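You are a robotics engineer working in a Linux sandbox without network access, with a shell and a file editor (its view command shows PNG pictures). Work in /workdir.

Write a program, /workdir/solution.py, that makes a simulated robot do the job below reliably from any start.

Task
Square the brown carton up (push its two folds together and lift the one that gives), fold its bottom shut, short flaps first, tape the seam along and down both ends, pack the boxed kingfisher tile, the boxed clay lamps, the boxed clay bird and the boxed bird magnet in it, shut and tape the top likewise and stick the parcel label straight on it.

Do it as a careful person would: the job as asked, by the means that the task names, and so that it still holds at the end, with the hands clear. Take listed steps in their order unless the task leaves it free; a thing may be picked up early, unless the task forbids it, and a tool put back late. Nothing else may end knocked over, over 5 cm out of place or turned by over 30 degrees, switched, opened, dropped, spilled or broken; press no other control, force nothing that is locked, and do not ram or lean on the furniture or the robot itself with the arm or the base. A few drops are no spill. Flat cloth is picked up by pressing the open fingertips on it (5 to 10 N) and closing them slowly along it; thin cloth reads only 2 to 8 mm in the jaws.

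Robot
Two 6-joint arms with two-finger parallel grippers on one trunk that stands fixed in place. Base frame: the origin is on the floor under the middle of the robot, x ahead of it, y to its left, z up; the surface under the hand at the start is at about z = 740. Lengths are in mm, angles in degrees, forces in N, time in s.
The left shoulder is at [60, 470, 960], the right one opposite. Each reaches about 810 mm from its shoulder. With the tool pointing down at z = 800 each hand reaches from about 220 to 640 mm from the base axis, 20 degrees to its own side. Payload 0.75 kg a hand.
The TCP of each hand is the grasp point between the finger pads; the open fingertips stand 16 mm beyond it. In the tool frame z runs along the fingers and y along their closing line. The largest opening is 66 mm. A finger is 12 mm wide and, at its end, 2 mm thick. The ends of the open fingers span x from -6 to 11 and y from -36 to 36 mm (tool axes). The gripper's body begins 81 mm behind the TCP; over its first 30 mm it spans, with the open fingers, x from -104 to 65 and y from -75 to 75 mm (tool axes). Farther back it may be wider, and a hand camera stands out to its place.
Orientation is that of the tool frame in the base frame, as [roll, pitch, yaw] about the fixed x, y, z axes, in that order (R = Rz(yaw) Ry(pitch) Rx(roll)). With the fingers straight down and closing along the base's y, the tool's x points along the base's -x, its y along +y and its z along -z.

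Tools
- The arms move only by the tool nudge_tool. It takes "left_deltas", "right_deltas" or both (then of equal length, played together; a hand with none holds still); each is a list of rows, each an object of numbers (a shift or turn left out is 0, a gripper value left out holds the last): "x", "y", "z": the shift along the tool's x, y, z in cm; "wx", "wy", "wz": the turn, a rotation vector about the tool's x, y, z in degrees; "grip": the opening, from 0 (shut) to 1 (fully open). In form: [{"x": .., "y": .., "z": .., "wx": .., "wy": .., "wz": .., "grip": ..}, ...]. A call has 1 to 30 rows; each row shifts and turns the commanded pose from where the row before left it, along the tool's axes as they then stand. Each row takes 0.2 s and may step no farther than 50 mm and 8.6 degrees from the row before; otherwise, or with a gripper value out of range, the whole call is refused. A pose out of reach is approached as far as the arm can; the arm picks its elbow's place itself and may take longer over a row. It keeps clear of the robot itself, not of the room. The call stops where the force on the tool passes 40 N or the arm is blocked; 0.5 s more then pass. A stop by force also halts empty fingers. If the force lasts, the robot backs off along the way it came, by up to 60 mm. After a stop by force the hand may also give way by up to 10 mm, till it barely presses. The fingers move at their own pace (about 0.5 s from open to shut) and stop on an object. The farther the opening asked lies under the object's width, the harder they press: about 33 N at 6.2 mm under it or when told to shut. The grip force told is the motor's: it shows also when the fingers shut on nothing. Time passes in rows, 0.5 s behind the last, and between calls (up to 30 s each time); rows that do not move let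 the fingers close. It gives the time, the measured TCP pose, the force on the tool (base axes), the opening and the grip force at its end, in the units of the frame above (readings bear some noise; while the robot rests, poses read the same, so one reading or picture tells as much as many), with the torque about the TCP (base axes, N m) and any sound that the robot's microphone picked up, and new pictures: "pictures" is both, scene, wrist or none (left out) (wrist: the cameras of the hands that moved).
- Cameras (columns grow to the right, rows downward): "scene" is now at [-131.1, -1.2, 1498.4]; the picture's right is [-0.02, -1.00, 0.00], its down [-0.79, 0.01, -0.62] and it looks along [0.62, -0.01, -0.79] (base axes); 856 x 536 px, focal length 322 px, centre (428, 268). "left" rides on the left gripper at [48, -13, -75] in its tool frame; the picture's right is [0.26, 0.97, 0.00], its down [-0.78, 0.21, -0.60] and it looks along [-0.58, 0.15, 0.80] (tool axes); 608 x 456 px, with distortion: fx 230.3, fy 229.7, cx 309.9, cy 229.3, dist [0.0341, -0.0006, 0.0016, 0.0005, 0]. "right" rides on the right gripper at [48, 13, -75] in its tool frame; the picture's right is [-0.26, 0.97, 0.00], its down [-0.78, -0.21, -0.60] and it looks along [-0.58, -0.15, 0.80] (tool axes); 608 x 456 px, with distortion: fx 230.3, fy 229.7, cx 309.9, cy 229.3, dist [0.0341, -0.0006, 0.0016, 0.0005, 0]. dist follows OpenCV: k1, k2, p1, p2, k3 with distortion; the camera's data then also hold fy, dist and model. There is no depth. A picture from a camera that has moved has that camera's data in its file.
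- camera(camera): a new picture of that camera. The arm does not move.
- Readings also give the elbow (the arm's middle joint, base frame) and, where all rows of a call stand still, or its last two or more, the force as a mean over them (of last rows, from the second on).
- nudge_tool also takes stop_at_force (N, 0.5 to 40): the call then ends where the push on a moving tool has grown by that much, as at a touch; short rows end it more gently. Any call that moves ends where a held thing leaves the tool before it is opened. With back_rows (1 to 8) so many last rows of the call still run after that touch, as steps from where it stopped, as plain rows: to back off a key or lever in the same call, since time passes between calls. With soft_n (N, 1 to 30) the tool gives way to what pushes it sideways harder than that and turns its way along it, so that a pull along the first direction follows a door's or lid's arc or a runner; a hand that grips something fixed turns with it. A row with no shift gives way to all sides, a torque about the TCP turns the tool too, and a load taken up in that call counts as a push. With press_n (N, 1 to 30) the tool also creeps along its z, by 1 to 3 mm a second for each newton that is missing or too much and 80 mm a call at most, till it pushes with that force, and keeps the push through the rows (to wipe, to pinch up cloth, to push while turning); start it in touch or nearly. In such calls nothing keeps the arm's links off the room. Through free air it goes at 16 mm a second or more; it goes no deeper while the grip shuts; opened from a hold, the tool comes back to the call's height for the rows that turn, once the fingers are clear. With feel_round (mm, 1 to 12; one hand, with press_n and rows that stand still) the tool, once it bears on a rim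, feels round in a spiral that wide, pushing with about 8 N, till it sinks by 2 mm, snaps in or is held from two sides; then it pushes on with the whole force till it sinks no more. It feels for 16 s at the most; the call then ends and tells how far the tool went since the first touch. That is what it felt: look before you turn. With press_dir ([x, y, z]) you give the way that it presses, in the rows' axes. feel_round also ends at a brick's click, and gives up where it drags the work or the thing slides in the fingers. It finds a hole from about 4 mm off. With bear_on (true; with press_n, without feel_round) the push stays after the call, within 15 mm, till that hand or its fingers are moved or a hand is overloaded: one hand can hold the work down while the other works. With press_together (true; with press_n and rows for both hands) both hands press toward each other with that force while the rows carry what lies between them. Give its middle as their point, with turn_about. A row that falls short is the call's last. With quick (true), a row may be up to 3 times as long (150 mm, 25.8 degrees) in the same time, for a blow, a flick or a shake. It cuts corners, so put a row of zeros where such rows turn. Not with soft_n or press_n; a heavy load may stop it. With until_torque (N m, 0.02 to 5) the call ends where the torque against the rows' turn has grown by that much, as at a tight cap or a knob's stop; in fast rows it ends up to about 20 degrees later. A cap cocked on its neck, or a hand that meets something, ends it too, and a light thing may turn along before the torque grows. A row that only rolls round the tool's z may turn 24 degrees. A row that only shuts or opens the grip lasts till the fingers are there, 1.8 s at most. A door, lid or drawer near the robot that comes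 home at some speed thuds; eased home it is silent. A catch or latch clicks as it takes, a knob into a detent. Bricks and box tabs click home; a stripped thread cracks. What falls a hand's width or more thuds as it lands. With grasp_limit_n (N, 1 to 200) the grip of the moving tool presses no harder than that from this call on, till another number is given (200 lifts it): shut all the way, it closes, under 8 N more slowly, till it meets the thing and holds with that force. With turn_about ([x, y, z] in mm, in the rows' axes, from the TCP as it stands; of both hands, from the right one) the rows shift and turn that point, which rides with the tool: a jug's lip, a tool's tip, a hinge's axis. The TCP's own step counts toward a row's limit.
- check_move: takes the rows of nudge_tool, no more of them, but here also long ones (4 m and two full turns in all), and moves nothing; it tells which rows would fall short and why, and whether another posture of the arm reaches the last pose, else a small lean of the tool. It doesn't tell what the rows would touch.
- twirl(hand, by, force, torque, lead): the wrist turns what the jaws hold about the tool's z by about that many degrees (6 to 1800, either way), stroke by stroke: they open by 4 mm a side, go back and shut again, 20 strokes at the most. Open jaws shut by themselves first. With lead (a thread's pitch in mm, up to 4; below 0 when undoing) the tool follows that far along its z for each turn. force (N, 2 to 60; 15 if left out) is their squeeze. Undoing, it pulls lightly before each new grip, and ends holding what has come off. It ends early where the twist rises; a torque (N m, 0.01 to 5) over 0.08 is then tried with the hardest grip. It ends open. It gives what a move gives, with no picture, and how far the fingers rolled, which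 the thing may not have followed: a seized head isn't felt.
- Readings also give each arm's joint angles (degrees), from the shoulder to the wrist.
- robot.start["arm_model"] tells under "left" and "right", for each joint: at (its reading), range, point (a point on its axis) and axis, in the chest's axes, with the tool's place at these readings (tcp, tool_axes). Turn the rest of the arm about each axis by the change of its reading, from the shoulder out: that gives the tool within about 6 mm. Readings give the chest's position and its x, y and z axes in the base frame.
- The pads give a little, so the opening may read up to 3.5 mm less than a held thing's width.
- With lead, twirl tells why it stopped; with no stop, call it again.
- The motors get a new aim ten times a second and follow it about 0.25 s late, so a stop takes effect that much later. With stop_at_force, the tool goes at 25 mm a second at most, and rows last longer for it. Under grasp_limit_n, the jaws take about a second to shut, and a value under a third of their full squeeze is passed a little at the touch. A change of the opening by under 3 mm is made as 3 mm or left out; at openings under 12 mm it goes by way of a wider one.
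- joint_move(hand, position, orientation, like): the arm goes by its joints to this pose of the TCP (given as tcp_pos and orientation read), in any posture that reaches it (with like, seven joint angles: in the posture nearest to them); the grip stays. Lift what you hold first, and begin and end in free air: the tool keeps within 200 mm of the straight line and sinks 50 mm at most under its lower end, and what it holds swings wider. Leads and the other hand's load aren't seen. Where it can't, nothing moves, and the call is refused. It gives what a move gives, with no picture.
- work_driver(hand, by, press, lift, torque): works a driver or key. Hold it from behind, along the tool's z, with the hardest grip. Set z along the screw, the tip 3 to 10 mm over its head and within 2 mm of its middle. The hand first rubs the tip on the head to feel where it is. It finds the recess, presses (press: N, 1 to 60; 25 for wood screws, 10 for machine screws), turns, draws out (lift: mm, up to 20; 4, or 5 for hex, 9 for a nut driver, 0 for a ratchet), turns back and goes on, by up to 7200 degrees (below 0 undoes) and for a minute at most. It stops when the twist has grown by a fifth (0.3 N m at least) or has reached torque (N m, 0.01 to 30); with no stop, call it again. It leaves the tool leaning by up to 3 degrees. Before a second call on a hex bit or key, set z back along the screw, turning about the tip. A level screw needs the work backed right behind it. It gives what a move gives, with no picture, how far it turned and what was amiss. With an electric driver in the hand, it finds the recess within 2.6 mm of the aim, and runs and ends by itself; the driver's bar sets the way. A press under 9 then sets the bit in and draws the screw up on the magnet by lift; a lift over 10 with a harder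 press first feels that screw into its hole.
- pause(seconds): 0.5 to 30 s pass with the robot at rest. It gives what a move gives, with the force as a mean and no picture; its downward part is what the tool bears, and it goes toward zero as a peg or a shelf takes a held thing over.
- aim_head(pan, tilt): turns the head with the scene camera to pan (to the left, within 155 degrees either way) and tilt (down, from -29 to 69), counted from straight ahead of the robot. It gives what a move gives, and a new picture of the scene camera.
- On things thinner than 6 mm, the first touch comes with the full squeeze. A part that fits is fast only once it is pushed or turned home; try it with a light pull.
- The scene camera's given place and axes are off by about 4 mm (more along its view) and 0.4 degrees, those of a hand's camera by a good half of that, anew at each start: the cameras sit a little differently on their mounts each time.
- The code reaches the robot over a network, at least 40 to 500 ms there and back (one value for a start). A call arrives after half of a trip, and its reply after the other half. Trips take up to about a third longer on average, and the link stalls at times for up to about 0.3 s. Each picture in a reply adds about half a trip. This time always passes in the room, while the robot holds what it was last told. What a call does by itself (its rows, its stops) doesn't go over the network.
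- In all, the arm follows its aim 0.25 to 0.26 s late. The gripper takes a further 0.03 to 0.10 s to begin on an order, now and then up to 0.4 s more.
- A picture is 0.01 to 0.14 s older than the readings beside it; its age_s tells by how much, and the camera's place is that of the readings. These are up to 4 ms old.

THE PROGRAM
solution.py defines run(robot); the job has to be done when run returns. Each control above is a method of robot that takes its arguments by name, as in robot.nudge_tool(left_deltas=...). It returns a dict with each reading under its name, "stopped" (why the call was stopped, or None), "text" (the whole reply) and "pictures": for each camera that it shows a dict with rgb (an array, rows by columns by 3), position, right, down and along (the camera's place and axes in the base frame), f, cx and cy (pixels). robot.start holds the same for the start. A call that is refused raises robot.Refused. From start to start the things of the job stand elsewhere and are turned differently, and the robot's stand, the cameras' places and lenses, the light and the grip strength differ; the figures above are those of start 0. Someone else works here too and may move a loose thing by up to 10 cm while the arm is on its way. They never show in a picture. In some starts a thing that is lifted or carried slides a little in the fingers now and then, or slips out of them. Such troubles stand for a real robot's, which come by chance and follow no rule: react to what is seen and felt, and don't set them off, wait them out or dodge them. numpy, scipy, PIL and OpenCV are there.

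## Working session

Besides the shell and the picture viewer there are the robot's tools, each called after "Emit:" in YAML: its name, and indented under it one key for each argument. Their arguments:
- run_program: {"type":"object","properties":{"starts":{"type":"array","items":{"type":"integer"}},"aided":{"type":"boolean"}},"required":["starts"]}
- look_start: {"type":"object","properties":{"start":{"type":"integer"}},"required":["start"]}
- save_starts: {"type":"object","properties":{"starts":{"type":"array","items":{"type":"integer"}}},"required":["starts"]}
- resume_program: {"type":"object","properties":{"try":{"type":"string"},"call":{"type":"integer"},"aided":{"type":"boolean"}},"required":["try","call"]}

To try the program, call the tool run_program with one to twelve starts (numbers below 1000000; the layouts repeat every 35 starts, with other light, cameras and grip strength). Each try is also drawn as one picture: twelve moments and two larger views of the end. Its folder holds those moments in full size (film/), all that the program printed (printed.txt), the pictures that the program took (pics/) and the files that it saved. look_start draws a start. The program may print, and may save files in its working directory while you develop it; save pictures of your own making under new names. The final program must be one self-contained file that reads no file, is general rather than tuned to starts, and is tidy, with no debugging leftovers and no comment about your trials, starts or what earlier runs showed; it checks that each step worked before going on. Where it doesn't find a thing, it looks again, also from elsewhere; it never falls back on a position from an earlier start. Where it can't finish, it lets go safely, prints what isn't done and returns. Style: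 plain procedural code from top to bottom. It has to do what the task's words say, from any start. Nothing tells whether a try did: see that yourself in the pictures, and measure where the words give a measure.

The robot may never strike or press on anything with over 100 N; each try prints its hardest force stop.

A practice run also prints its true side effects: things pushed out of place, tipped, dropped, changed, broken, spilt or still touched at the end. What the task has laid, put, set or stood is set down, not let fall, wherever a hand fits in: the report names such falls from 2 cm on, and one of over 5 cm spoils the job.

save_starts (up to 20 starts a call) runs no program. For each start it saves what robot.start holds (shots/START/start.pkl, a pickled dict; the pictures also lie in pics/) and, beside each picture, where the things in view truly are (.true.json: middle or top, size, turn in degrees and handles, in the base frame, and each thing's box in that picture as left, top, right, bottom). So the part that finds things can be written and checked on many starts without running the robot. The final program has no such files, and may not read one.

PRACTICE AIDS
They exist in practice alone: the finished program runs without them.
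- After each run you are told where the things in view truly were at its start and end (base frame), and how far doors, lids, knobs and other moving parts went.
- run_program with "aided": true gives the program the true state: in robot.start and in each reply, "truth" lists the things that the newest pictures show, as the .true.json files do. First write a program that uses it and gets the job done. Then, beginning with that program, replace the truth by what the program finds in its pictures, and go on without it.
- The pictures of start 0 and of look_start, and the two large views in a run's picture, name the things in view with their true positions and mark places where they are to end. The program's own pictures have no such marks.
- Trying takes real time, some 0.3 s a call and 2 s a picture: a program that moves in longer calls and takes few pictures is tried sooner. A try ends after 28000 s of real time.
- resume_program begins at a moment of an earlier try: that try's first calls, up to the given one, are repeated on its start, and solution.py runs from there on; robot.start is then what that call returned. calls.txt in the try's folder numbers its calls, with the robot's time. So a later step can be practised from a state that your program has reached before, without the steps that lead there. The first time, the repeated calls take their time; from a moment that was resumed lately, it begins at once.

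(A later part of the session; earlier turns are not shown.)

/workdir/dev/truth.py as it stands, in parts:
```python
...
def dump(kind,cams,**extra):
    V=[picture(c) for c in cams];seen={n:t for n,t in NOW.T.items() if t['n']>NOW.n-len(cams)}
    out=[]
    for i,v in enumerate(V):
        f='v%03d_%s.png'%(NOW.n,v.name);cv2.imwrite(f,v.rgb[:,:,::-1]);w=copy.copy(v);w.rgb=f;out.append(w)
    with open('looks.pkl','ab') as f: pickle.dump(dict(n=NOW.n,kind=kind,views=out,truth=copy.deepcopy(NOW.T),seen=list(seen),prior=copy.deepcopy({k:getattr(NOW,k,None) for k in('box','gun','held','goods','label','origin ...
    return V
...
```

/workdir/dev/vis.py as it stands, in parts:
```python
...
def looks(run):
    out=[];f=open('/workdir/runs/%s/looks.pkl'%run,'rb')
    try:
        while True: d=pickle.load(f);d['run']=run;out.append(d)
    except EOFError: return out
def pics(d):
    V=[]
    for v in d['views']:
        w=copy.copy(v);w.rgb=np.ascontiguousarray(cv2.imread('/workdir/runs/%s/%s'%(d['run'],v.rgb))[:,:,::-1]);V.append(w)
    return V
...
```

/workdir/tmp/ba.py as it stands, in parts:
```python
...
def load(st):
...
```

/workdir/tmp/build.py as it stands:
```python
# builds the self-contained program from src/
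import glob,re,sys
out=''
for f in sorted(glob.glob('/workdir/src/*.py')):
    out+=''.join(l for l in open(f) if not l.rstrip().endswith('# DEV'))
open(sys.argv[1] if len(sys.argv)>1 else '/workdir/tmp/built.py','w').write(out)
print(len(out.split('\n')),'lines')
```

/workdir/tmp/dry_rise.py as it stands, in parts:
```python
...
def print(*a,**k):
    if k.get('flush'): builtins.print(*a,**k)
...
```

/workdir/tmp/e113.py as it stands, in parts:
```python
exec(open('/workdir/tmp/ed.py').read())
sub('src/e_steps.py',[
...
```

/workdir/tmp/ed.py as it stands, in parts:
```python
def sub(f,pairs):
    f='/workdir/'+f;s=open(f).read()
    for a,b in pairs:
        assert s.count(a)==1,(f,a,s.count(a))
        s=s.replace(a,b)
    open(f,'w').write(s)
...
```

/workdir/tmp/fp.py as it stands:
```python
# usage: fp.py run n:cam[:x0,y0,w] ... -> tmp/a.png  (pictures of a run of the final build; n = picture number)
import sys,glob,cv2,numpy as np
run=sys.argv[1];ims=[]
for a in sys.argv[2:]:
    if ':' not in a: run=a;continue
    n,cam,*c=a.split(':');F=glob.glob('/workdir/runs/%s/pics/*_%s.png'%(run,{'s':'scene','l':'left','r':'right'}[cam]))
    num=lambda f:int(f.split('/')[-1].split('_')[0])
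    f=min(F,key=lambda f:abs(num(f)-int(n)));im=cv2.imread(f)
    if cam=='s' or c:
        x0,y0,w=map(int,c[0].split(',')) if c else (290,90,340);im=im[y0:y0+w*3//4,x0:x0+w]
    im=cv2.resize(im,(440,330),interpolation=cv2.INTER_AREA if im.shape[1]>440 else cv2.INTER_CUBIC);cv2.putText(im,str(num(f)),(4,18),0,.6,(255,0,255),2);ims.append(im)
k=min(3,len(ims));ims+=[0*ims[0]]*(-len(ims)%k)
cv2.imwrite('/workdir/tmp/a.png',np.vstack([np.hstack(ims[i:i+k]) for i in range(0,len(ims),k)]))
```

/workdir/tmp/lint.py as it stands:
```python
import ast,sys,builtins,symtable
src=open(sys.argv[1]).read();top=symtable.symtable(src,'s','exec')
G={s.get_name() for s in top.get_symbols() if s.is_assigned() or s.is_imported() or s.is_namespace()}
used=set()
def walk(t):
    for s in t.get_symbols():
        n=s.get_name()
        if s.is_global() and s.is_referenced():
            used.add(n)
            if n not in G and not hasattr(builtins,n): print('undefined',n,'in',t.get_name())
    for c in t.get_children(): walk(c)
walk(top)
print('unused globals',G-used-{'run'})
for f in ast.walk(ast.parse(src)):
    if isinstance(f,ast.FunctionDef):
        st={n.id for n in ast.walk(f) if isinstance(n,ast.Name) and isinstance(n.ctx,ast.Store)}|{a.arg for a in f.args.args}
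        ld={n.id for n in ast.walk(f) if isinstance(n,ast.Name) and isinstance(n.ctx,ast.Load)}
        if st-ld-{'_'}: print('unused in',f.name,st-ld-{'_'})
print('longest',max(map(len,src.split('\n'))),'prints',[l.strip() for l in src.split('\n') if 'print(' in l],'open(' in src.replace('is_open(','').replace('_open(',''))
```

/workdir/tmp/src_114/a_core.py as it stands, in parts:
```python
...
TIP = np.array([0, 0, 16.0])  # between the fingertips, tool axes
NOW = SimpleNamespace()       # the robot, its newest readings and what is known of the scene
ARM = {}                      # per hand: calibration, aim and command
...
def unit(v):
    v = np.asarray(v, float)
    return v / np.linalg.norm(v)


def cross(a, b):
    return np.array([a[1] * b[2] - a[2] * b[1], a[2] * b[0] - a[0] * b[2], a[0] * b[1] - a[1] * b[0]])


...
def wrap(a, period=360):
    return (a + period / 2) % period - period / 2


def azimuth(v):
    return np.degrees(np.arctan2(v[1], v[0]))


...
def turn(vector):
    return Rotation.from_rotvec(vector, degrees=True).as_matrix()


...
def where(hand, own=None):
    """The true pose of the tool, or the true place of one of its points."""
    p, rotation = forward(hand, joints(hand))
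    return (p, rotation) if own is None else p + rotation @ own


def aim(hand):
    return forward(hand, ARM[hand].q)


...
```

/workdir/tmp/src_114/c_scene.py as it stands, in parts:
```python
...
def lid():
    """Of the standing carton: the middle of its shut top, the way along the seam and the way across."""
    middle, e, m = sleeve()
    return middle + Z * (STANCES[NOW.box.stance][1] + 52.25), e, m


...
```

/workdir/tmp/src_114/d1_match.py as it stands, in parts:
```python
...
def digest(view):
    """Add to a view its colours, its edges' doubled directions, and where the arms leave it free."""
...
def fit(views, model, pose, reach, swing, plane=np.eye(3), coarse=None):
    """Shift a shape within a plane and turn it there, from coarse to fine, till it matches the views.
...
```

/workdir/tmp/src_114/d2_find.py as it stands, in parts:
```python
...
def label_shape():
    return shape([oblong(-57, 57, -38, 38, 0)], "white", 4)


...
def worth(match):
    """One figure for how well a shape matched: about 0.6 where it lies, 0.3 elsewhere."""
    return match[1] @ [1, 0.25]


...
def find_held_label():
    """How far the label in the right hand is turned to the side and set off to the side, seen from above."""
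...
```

```bash
cd /workdir && python tmp/sheet.py tmp/v114a.png 114_start1091 114_start1085 114_start1068 114_start1070 && python tmp/sheet.py tmp/v114b.png 114_start1071 114_start1072 114_start1073 114_start1074 && python tmp/sheet.py tmp/v114c.png 114_start1075 114_start1076 114_start1077 114_start1079; grep -n "def take_label" -A75 src/e_steps.py | cut -d- -f2- ; grep -n "def find_held_label" -A40 src/d2_find.py | cut -d- -f2-
```

```text
893:def take_label():
    """Pinch the end that the feeder holds out and draw the label off."""
    def pose(option, back, up):
        along = rot_z(NOW.label.az) @ X
        return at(NOW.label.middle - along * (38 + back) + Z * up, tool(along * cos(option[0]) - Z * sin(option[0]), y=option[1] * Z))

    def route(option):
        return [pose(option, *place) for place in ((45, 35), (45, 0), (0, 0), (95, 32))]

    def hover():
        poses, first, NOW.pinch = roomiest("right", [(pitch, side) for pitch in (30, 38, 45, 52, 60, 24) for side in (-1, 1)], route, 14)
        travel(right=first, grip={"right": 8 + 38 * sin(NOW.pinch[0])})
        go(right=poses[1])
        ARM["right"].taken = first, poses[2]

    ARM["right"].push_at = TIP
    close_in(hover, find_label)
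    poses = route(NOW.pinch)
    go(right=poses[1])
    settle("right")
    go(right=poses[2], speed=40)
    settle("right")
    jaws(20, right=0)
    ARM["right"].holds = "label"
    for back in (8, 18, 28):
        go(right=pose(NOW.pinch, back, back / 3), speed=45)
        if opening("right") < 5.5:
            break
        jaws(right=opening("right") + 6)  # they have caught the feeder's lip too
        go(right=pose(NOW.pinch, back + 4, back / 3), speed=45)
        jaws(20, right=0)
    go(right=poses[3], speed=45)
    swing(right=np.clip(nearest("right", pose(NOW.pinch, 100, 170), ARM["right"].q), JOINT_LOW + 5, JOINT_HIGH - 5))


def stick_label():
    """Lay the label lengthwise on the near half of the top, far end first, and press it on."""
    def place():
        top, e, m = lid()
        return top - m * 32, e

    def laying(pitch, twist=0, aside=0):
        middle, e = place()
        e = rot_z(twist) @ e
        middle, rotation = middle - cross(Z, e) * aside, tool(-e * cos(pitch) - Z * sin(pitch), y=NOW.pinch[1] * Z)
        arc = [(pitch + 12, 45)] + [(a, 0) for a in np.linspace(pitch + 12, 0, 4)]
        poses = [at(middle - e * (57 - 99 * cos(a)) + Z * (max(99 * sin(a) + 3, 3 + 14 * sin(pitch)) + up), rotation) for a, up in arc]
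        return poses + [at(middle + e * back + Z * up, rotation) for back, up in ((52, 6), (85, 6), (130, 60))]

    def dab(along, up):
        middle, e = place()
        return at(middle - e * along + Z * up, leaning(-e, 30))

    def press(along):
        go(left=[dab(along, 14)], push={"left": 0 * Z}, speed=80, rest=0)
        go(left=dab(along, 0), push={"left": -Z * 7}, speed=30, rest=4)

    def release():
        go(left=shifted("left", Z * 14), push={"left": 0 * Z}, speed=60, rest=0)

    def hover():
        _, first, pitch = roomiest("right", (30, 38, 45), laying, 10)
        travel(room("left", [dab(110, 90), dab(43, 0)])[1], first, grip={"left": 46})
        return pitch

    ARM["left"].push_at = TIP
    pitch = close_in(hover, lambda: find_carton(movable=["left"]), 10)
    poses = laying(pitch, *find_held_label())
    go(right=poses[0])
    settle("right")
    go(right=poses[1:5], speed=45)
    press(43)
    release()
    press(12)
    jaws(right=8)
    ARM["right"].holds = None
353:def find_held_label():
    """How far the label in the right hand is turned to the side and set off to the side, seen from above."""
    NOW.views, (p, rotation), matches = look("scene", "left"), where("right"), []
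    across = unit(cross(rotation[:, 2], Z))
    for droop in (4, 13, 22, 31):
        along = turn(across * -droop) @ rotation[:, 2]
        axes = np.column_stack([along, -across, cross(along, -across)])
        matches.append(fit(NOW.views, label_shape(), (p + rotation @ TIP + along * 38, axes), 16, 14, axes))
    (middle, axes), _ = match = max(matches, key=worth)
    report_label(match, across, middle - p)  # DEV
    if worth(match) < 0.3:
        ARM["right"].holds = None
        raise Failed("the label is not in the hand")
    return np.degrees(np.arcsin(axes[:, 0] @ across)), (middle - p) @ across


def label_is_straight():
    """Look for the label on the carton's top."""
    top, _, m = lid()
    NOW.views = look_from_aside(HANDS, top)
    note(NOW.box, fit(NOW.views, carton_shape(NOW.box), pose_of(NOW.box), 20, 10)[0])
    match = fit(NOW.views, label_shape(), (lid()[0] - m * 32, rot_z(NOW.box.az)), 35, 25)
    log("label on top w %.2f" % worth(match), (match[0][0] - lid()[0]) @ rot_z(NOW.box.az), wrap(azimuth(match[0][1][:, 0]) - NOW.box.az));dump("end", NOW.views)  # DEV
    return worth(match) > 0.4 and abs(wrap(azimuth(match[0][1][:, 0]) - NOW.box.az)) < 6
```

View /workdir/tmp/v114a.png

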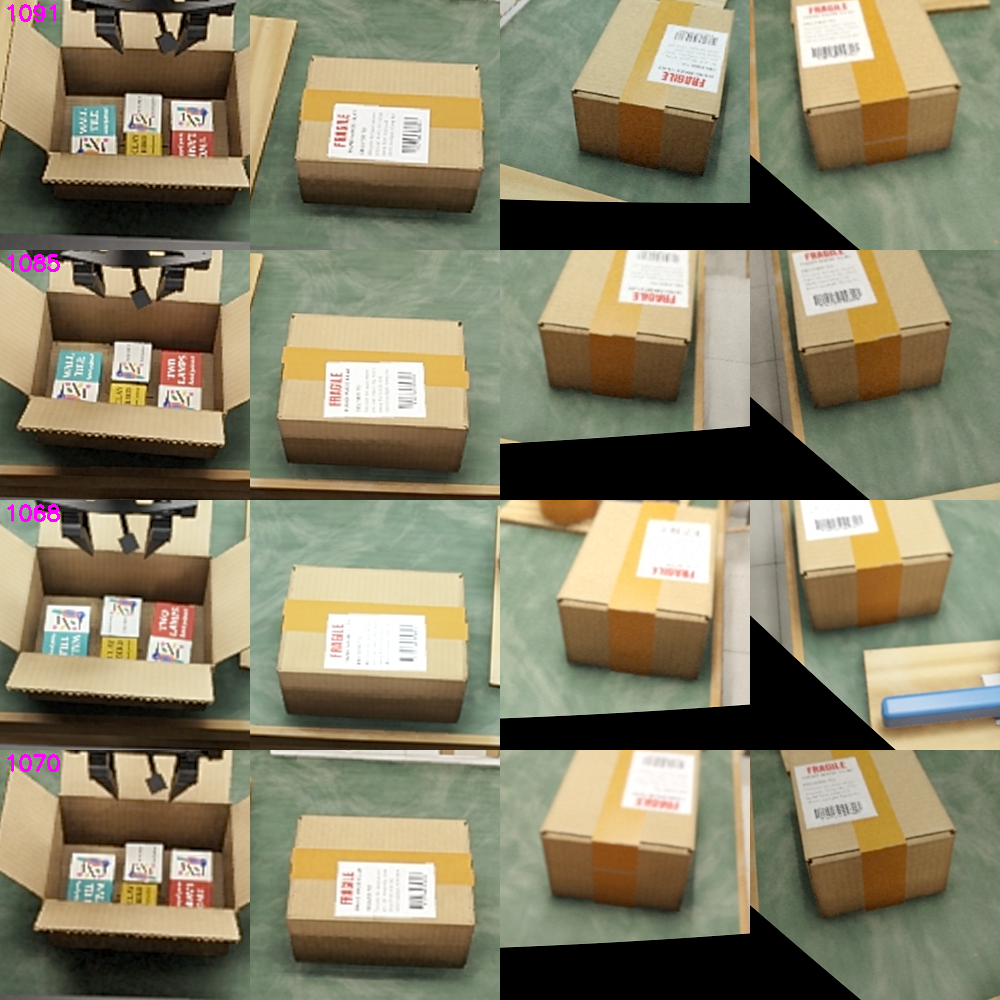

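View /workdir/tmp/v114b.png

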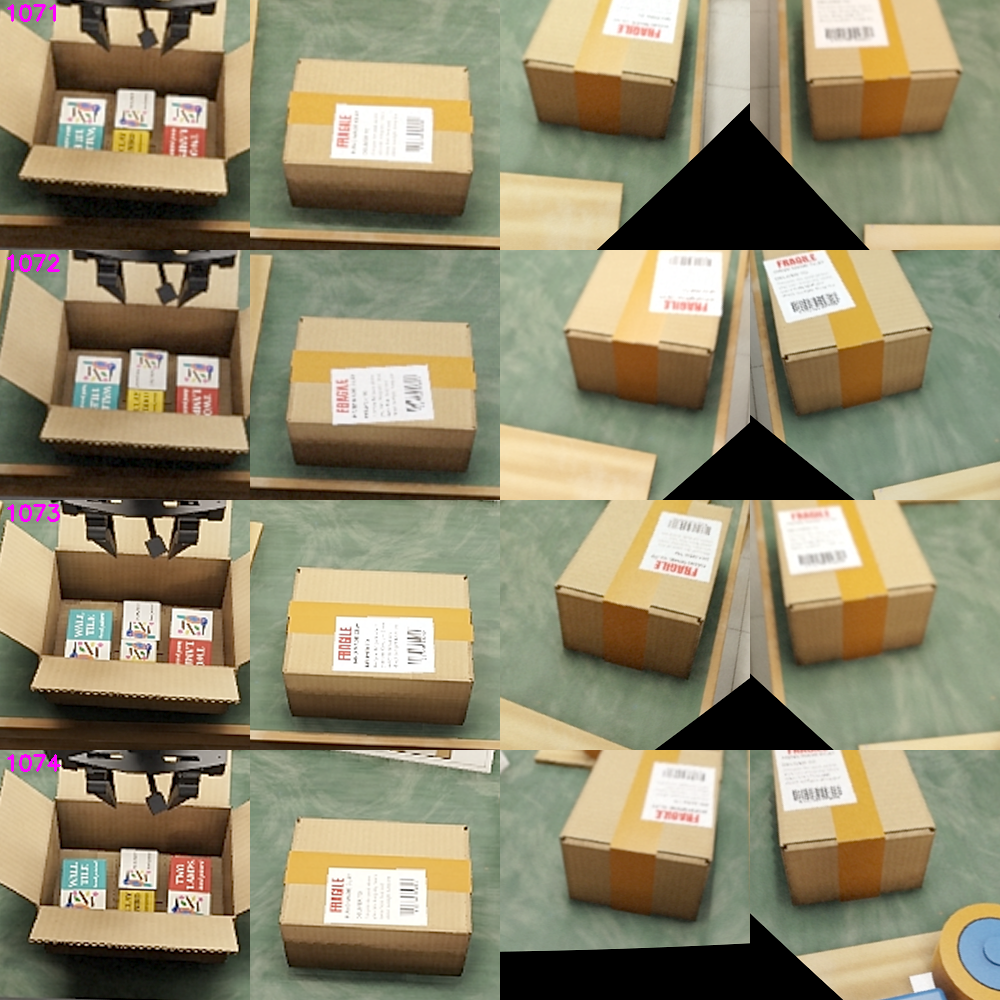

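View /workdir/tmp/v114c.png

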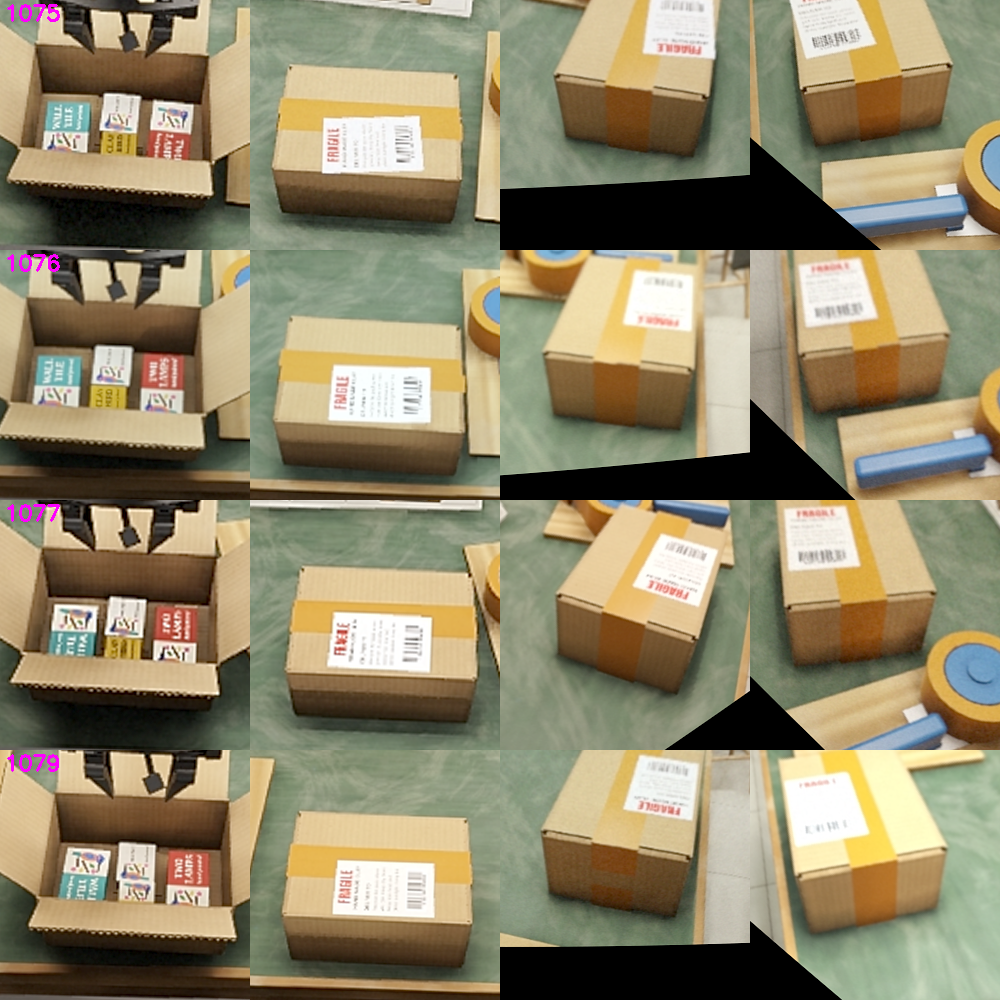

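```bash
cd /workdir; grep -n "def stick_label" -A55 src/e_steps.py | tail -16 | cut -d- -f2-; grep -n "def label_shape" -A3 src/d2_find.py; for s in 1072 1075 1071; do python tmp/cs.py 114_start$s 625; done; grep -h "held label\|label on top" runs/08[1-8]*/log.txt runs/105*/log.txt | cut -c1-130
```

```text
    poses = laying(pitch, *find_held_label())
    go(right=poses[0])
    settle("right")
    go(right=poses[1:5], speed=45)
    press(43)
    release()
    press(12)
    jaws(right=8)
    ARM["right"].holds = None
    go(right=poses[5:7], speed=30)
    go(right=poses[7])
    for along in (-16, -44):
        release()
        press(along)
    release()
    go(left=dab(110, 90))
27:def label_shape():
28-    return shape([oblong(-57, 57, -38, 38, 0)], "white", 4)
29-
30-
 626 ncccncccncccnJnnnccnnnnnnnnnnncccccnnnnnnnnnnnnnnnnnnnnnJnccc 1069.1
call>pic 627>652 631>656 635>660 643>668 656>681 659>684 684>709
 626 cccncccnJnnccnnnnnnnnncccccnnnnnnnnnnnnnnnnnnnnnnJnccc 1150.5
call>pic 626>653 630>657 637>664 648>675 651>678 677>704
 626 nnnncccncccncccnJnnccnnnnnnnnncccccnnnnnnnnnnnnnnnnnnnJnccc 1033.2
call>pic 630>657 634>661 638>665 645>672 656>683 659>686 682>709
614 held label w 0.63 twist 2.4 aside 3.6 err (array([-0.3,  0.1, -1.3]), 0.0, 43) box az -90.2
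641 label on top w 0.89 [  0.4 -32.9   0. ] 2.320335473262645
699 held label w 0.58 twist -2.0 aside 13.2 err (array([-0.9,  9.4, -3.3]), 1.0, 43) box az -89.5
726 label on top w 0.87 [ -1.1 -37.7   0. ] -1.8562683786101388
598 held label w 0.62 twist 1.1 aside 4.4 err (array([ 0.1,  1.2, -1.4]), 0.0, 43) box az -90.5
623 label on top w 0.92 [  3.4 -32.9   0. ] 0.4640670946525347
645 held label w 0.58 twist 2.8 aside 1.2 err (array([-2.5, -1.1,  1.3]), -1.0, 43) box az -89.2
670 label on top w 0.85 [  1.  -36.4   0. ] 2.7844025679152082
1169 held label w 0.65 twist 2.4 aside 0.4 err (array([ 4.4, -0.5, -2.2]), 2.0, 44) box az -87.6
1194 label on top w 0.90 [ -4.  -34.9   0. ] 1.8562683786101388
623 held label w 0.73 twist 0.8 aside -0.0 err (array([2.7, 0.6, 2.9]), 3.0, 44) box az -86.9
648 label on top w 0.82 [  6.2 -31.5   0. ] 0.9281341893050694
633 held label w 0.65 twist 0.7 aside -3.2 err (array([-0.2,  0.5, -2.3]), 2.0, 43) box az -88.4
660 label on top w 0.89 [ -3.5 -32.3   0. ] 1.3922012839576041
735 held label w 0.61 twist -1.8 aside 2.8 err (array([2.8, 1.1, 8. ]), -1.0, 43) box az -89.2
761 label on top w 0.88 [  5.1 -34.7   0. ] -1.3922012839576041
1010 held label w 0.64 twist -1.1 aside -0.0 err (array([-1.7,  3.2,  3.4]), 0.0, 43) box az -90.8
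1035 label on top w 0.87 [  4.3 -35.1   0. ] -3.248469662567743
639 held label w 0.59 twist 0.4 aside -0.4 err (array([-8.6,  7.4,  2.2]), 1.0, 43) box az -89.0
664 label on top w 0.89 [  0.5 -34.2   0. ] 0.4640670946525347
689 held label w 0.60 twist -0.4 aside 1.6 err (array([-7.7,  6.4,  6. ]), 0.0, 43) box az -89.4
714 label on top w 0.80 [  2.2 -27.2   0. ] -0.4640670946525347
626 held label w 0.64 twist -0.8 aside 3.2 err (array([-0.4,  2.1,  1.9]), 0.0, 43) box az -90.8
651 label on top w 0.90 [  9.2 -37.3   0. ] -0.9281341893050694
609 held label w 0.70 twist 1.1 aside 1.2 err (array([ 6.7,  1.2, -0.1]), 0.0, 43) box az -90.4
636 label on top w 0.90 [  5.4 -32.9   0. ] 0.9281341893050694
602 held label w 0.63 twist 1.1 aside 2.4 err (array([-2.5,  0.7,  2.7]), -1.0, 43) box az -89.8
628 label on top w 0.81 [ 10.8 -36.5   0. ] 1.3922012839576041
651 held label w 0.64 twist 0.7 aside 2.8 err (array([-0.8,  0.8,  1.7]), -1.0, 43) box az -90.5
677 label on top w 0.90 [  2.9 -36.4   0. ] 0.4640670946525347
634 held label w 0.62 twist 2.0 aside 3.2 err (array([-3.3, -1. , -1.6]), 0.0, 43) box az -89.0
659 label on top w 0.89 [  3.  -32.9   0. ] 1.3922012839576041
648 held label w 0.67 twist 1.1 aside 4.8 err (array([ 8.7,  2.2, -1.8]), 1.0, 43) box az -89.6
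673 label on top w 0.89 [  0.1 -37.3   0. ] 0.4640670946525347
956 held label w 0.65 twist 3.2 aside 2.0 err (array([ 3.9, -1.2, -1.8]), -1.0, 43) box az -90.4
981 label on top w 0.88 [ -0.4 -34.6   0. ] 2.3203354732626735
701 held label w 0.62 twist -2.8 aside -0.4 err (array([ -1.2, -10. ,  12.8]), -1.0, 43) box az -90.3
726 label on top w 0.87 [  2.5 -29.8   0. ] -2.320335473262645
603 held label w 0.72 twist 1.1 aside 0.8 err (array([-1.1,  1.5, -0.2]), 0.0, 43) box az -90.0
628 label on top w 0.89 [  9.4 -32.1   0. ] 0.4640670946525347
619 held label w 0.65 twist 0.2 aside 10.0 err (array([-1.5,  4.4,  1.2]), -1.0, 43) box az -90.5
643 label on top w 0.88 [ -4.1 -35.    0. ] -1.3922012839576041
699 held label w 0.70 twist 1.3 aside 2.4 err (array([ 4. ,  0.9, -0.2]), 0.0, 44) box az -90.6
726 label on top w 0.90 [  4.3 -35.4   0. ] 1.8562683786101388
635 held label w 0.64 twist 2.0 aside 2.8 err (array([-3.9,  1.4,  2.2]), -1.0, 43) box az -90.7
661 label on top w 0.82 [  9.1 -27.5   0. ] 0.9281341893050694
617 held label w 0.62 twist 1.1 aside 2.0 err (array([-0.1,  0.4, -0.1]), 1.0, 43) box az -89.4
644 label on top w 0.91 [  5.6 -36.    0. ] 1.3922012839576041
911 held label w 0.65 twist 2.2 aside 1.2 err (array([ 4. ,  3.9, -4.2]), -1.0, 43) box az -90.0
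935 label on top w 0.89 [ -0.4 -35.9   0. ] 2.3203354732626735
1203 held label w 0.14 twist 13.6 aside -11.2 err (array([-84.3, 395.2, 120.9]), -105.0, 0) box az -90.0
1235 held label w 0.58 twist 2.8 aside 10.0 err (array([-0.3, -2.5, -2.3]), -1.0, 43) box az -90.0
1262 label on top w 0.90 [ -3.3 -36.    0. ] 2.320335473262645
```

View /workdir/runs/114_start1072/film.png

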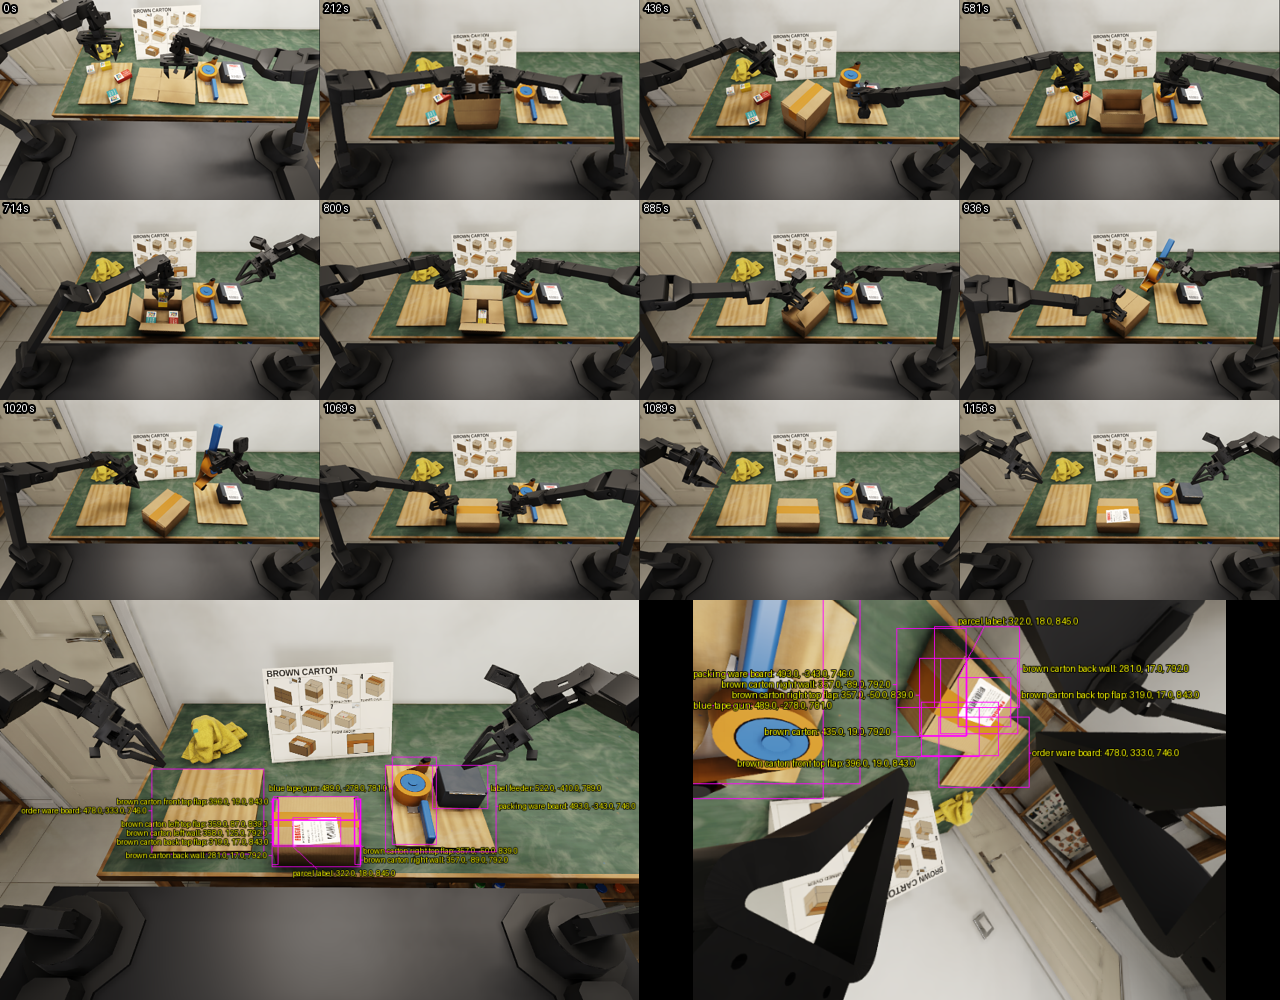

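```bash
cd /workdir && cat > tmp/hl.py <<'E'
exec(open('/workdir/dev/vis.py').read())
import glob
def state(run,n):
    f=open('/workdir/runs/%s/states.pkl'%run,'rb');got=None
    try:
        while True:
            d=pickle.load(f)
            if d[0]==n: got=d
    except EOFError: pass
    NOW.__dict__.update(got[1]);ARM.update(got[2])
D=[]
for f in sorted(glob.glob('/workdir/runs/08[1-8]*/log.txt')+glob.glob('/workdir/runs/105*/log.txt')):
    if 'held label' in open(f).read():
        run=f.split('/')[-2];d=[d for d in looks(run) if d['kind']=='held label'][-1];state(run,d['n']);d['pose']=where('right');d['aim']=aim('right');D.append(d)
pickle.dump(D,open('/workdir/tmp/hl.pkl','wb'))
for d in D:
    V=[digest(v) for v in pics(d)];p,R=d['pose'];across=unit(cross(R[:,2],Z));t=d['truth']['parcel label']
    def best(V,droops,lifts,swing):
        M=[]
        for droop in droops:
            along=turn(across*-droop)@R[:,2];axes=np.column_stack([along,-across,cross(along,-across)])
            for l in lifts: M.append((fit(V,label_shape(),(p+R@TIP+along*38+axes[:,2]*l,axes),16,swing,axes),droop,l))
        m,dr,l=max(M,key=lambda m:worth(m[0]));return '%.2f d%2d l%2d t%4.1f a%4.1f'%(worth(m),dr,l,np.degrees(np.arcsin(m[0][1][:,0]@across)),(m[0][0]-p)@across)
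    print(d['run'][-8:],'true t%4.1f a%4.1f'%(-wrap(t['yaw']-azimuth(across),90),(np.array(t['centre'])-p)@across),'|',best(V,(4,13,22,31),(0,),14),'|',best(V,(4,13,22,31),(0,),0),'|',best(V,(13,),(-6,-3,0,3,6),14),'|',best(V,(13,),(-6,-3,0,3,6),0))
E
time python tmp/hl.py; python tmp/fp.py 114_start1072 684:s:340,170,180 685:l 114_start1075 678:s:340,170,180 679:l 114_start1071 686:s:340,170,180 687:l
```

```text
start110 true t-0.4 a 3.9 | 0.63 d13 l 0 t 2.4 a 3.6 | 0.61 d13 l 0 t-0.0 a 3.6 | 0.72 d13 l 6 t 0.7 a 1.6 | 0.72 d13 l 6 t-0.0 a 1.6
start117 true t-0.3 a13.9 | 0.58 d 4 l 0 t-2.0 a13.2 | 0.56 d 4 l 0 t-0.0 a12.4 | 0.66 d13 l 6 t-0.8 a13.2 | 0.66 d13 l 6 t 0.0 a12.8
_start75 true t-0.2 a 4.3 | 0.62 d13 l 0 t 1.1 a 4.4 | 0.59 d13 l 0 t 0.0 a 4.8 | 0.71 d13 l 6 t 0.8 a 2.4 | 0.71 d13 l 6 t 0.0 a 2.4
_start87 true t 0.9 a 3.7 | 0.58 d13 l 0 t 2.8 a 1.2 | 0.55 d 4 l 0 t 0.0 a-1.6 | 0.74 d13 l 6 t 1.5 a-1.2 | 0.71 d13 l 6 t-0.0 a-1.2
_start94 true t 0.1 a-4.0 | 0.65 d13 l 0 t 2.4 a 0.4 | 0.59 d13 l 0 t 0.0 a 0.4 | 0.72 d13 l 3 t 1.5 a-0.4 | 0.70 d13 l 6 t 0.0 a-1.2
start102 true t-0.5 a-2.7 | 0.73 d13 l 0 t 0.8 a-0.0 | 0.71 d13 l 0 t 0.0 a-0.0 | 0.73 d13 l 0 t 0.8 a-0.0 | 0.71 d13 l 3 t 0.0 a-0.4
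start103 true t-0.7 a-3.0 | 0.65 d13 l 0 t 0.7 a-3.2 | 0.64 d13 l 0 t 0.0 a-2.8 | 0.74 d13 l 6 t-0.4 a-4.8 | 0.74 d13 l 6 t 0.0 a-4.8
start107 true t 1.0 a 0.0 | 0.61 d 4 l 0 t-1.8 a 2.8 | 0.59 d13 l 0 t-0.0 a 5.2 | 0.74 d13 l 6 t-0.0 a 2.8 | 0.74 d13 l 6 t-0.0 a 2.8
start115 true t 0.4 a 1.7 | 0.64 d 4 l 0 t-1.1 a-0.0 | 0.63 d 4 l 0 t 0.0 a 0.4 | 0.75 d13 l 6 t 1.1 a 0.8 | 0.75 d13 l 6 t 0.0 a 0.8
start121 true t 0.0 a 8.1 | 0.59 d 4 l 0 t 0.4 a-0.4 | 0.59 d 4 l 0 t-0.0 a-0.4 | 0.71 d13 l 6 t 0.4 a-0.8 | 0.71 d13 l 6 t-0.0 a-0.4
start126 true t 0.7 a 9.2 | 0.60 d 4 l 0 t-0.4 a 1.6 | 0.59 d 4 l 0 t 0.0 a 1.6 | 0.75 d13 l 6 t 1.5 a 2.0 | 0.73 d13 l 6 t-0.0 a 2.0
start100 true t-0.7 a 3.6 | 0.64 d13 l 0 t-0.8 a 3.2 | 0.63 d13 l 0 t 0.0 a 2.8 | 0.76 d13 l 3 t-0.8 a 2.8 | 0.74 d13 l 3 t 0.0 a 2.4
start128 true t-0.3 a-5.5 | 0.70 d13 l 0 t 1.1 a 1.2 | 0.68 d13 l 0 t-0.0 a 0.8 | 0.73 d13 l 3 t-0.0 a 0.0 | 0.73 d13 l 3 t-0.0 a 0.0
start131 true t-0.1 a 4.9 | 0.63 d13 l 0 t 1.1 a 2.4 | 0.62 d13 l 0 t 0.0 a 2.0 | 0.73 d13 l 3 t 0.0 a 1.6 | 0.73 d13 l 3 t 0.0 a 1.6
start140 true t 0.0 a 3.6 | 0.64 d13 l 0 t 0.7 a 2.8 | 0.62 d13 l 0 t 0.0 a 2.8 | 0.72 d13 l 6 t 0.4 a-0.0 | 0.71 d13 l 6 t 0.0 a-0.0
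start144 true t 0.6 a 6.5 | 0.62 d13 l 0 t 2.0 a 3.2 | 0.60 d 4 l 0 t 0.0 a 0.8 | 0.73 d13 l 6 t 1.1 a 1.2 | 0.72 d13 l 6 t-0.0 a 1.2
start153 true t 0.1 a-4.0 | 0.67 d13 l 0 t 1.1 a 4.8 | 0.66 d13 l 0 t 0.0 a 4.4 | 0.74 d13 l 3 t 0.4 a 3.6 | 0.73 d13 l 3 t 0.0 a 3.6
_start94 true t 0.8 a-1.9 | 0.65 d13 l 0 t 3.2 a 2.0 | 0.59 d 4 l 0 t-0.0 a 0.0 | 0.73 d13 l 3 t 2.4 a 1.6 | 0.67 d13 l 6 t 0.0 a 0.8
start115 true t 0.1 a 0.6 | 0.62 d 4 l 0 t-2.8 a-0.4 | 0.61 d13 l 0 t 0.0 a 1.6 | 0.75 d13 l 6 t 0.0 a-0.4 | 0.75 d13 l 6 t 0.0 a-0.4
start145 true t-0.2 a 1.9 | 0.72 d13 l 0 t 1.1 a 0.8 | 0.70 d13 l 0 t 0.0 a 0.8 | 0.75 d13 l 3 t 0.4 a 0.4 | 0.75 d13 l 3 t 0.0 a 0.4
start152 true t 1.3 a11.5 | 0.65 d 4 l 0 t 0.2 a10.0 | 0.64 d 4 l 0 t 0.0 a10.0 | 0.73 d13 l 6 t 1.1 a10.0 | 0.71 d13 l 6 t-0.0 a10.4
start164 true t-0.2 a-1.6 | 0.70 d13 l 0 t 1.3 a 2.4 | 0.68 d13 l 0 t-0.0 a 2.0 | 0.76 d13 l 3 t 0.4 a 1.6 | 0.75 d13 l 3 t-0.0 a 1.6
start166 true t 0.9 a 6.7 | 0.64 d13 l 0 t 2.0 a 2.8 | 0.59 d13 l 0 t 0.0 a 2.8 | 0.72 d13 l 3 t 1.1 a 2.0 | 0.70 d13 l 3 t 0.0 a 2.4
start170 true t-0.3 a 2.1 | 0.62 d13 l 0 t 1.1 a 2.0 | 0.59 d13 l 0 t-0.0 a 2.0 | 0.72 d13 l 3 t 0.7 a 1.2 | 0.71 d13 l 6 t-0.0 a 0.4
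_start94 true t 0.5 a-2.8 | 0.65 d13 l 0 t 2.2 a 1.2 | 0.61 d13 l 0 t 0.0 a 0.8 | 0.74 d13 l 3 t 1.1 a 0.0 | 0.71 d13 l 3 t 0.0 a 0.4
tart1024 true t 0.7 a10.3 | 0.58 d13 l 0 t 2.8 a10.0 | 0.57 d 4 l 0 t-0.0 a 6.0 | 0.73 d13 l 6 t 1.5 a 6.4 | 0.70 d13 l 6 t-0.0 a 6.8
real	0m17.963s
user	0m17.503s
sys	0m0.377s
```

View /workdir/tmp/a.png

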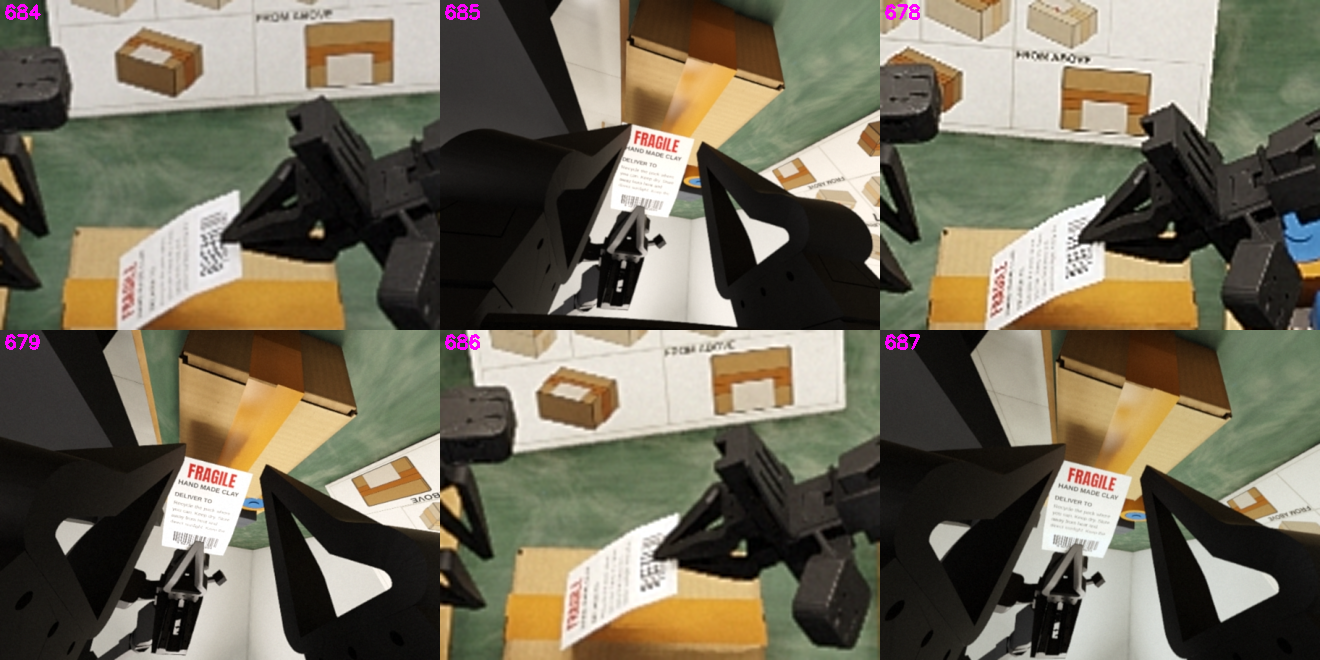

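```bash
cd /workdir && cat > tmp/e115.py <<'E'
exec(open('/workdir/tmp/ed.py').read())
sub('src/d2_find.py',[('''    for droop in (4, 13, 22, 31):
''','''    for droop, lift in itertools.product((7, 13, 19), (0, 3, 6, 9)):  # it hangs in a curve
'''),('(p + rotation @ TIP + along * 38, axes), 16, 14, axes))','(p + rotation @ TIP + axes @ [38, 0, lift], axes), 16, 14, axes))')])
sub('src/e_steps.py',[('return top - m * 32, e','return top - m * 31, e')])
sub('src/d2_find.py',[('lid()[0] - m * 32','lid()[0] - m * 31')])
E
python tmp/e115.py; cat > tmp/hl2.py <<'E'
exec(open('/workdir/dev/vis.py').read())
E=[]
for d in pickle.load(open('/workdir/tmp/hl.pkl','rb')):
    look=lambda *a:[digest(v) for v in pics(d)];where=lambda h:d['pose'];W=[];report_label=lambda m,*a:W.append(worth(m))
    p,R=d['pose'];across=unit(cross(R[:,2],Z));t=d['truth']['parcel label'];tw,a=find_held_label()
    E.append((tw,tw+wrap(t['yaw']-azimuth(across),90),W[0]))
E=np.array(E);np.set_printoptions(precision=2);print(E[:,0]);print('err mean,std,max',E[:,1].mean(),E[:,1].std(),np.abs(E[:,1]).max(),'worth',E[:,2].min())
E
python tmp/hl2.py
```

```text
[ 0.68 -0.42  0.85  1.53  1.53  0.85 -0.42 -0.    1.1   0.42  1.53 -0.85 -0.    0.    0.42  1.1   0.42  2.38  0.    0.42  1.27  0.42  1.1   0.68  1.1   1.53]
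err mean,std,max 0.5074739643051529 0.5556510026784669 1.5674568284195862 worth 0.7119333864502656
```

```bash
cd /workdir && python tmp/build.py solution.py && python tmp/lint.py solution.py; cp solution.py tmp/solution_115.py; rm -rf tmp/src_115; cp -r src tmp/src_115; diff tmp/solution_114.py solution.py
```

```text
2384 lines
unused globals {'pack'}
longest 165 prints ['print("The", hand, "hand could not be cleared:", reason)', 'print("Stopped:", reason)', 'print("Not done:", ", ".join(NOW.flaws + undone))'] False
1286c1286
<     for droop in (4, 13, 22, 31):
---
>     for droop, lift in itertools.product((7, 13, 19), (0, 3, 6, 9)):  # it hangs in a curve
1289c1289
<         matches.append(fit(NOW.views, label_shape(), (p + rotation @ TIP + along * 38, axes), 16, 14, axes))
---
>         matches.append(fit(NOW.views, label_shape(), (p + rotation @ TIP + axes @ [38, 0, lift], axes), 16, 14, axes))
1302c1302
<     match = fit(NOW.views, label_shape(), (lid()[0] - m * 32, rot_z(NOW.box.az)), 35, 25)
---
>     match = fit(NOW.views, label_shape(), (lid()[0] - m * 31, rot_z(NOW.box.az)), 35, 25)
2228c2228
<         return top - m * 32, e
---
>         return top - m * 31, e
```

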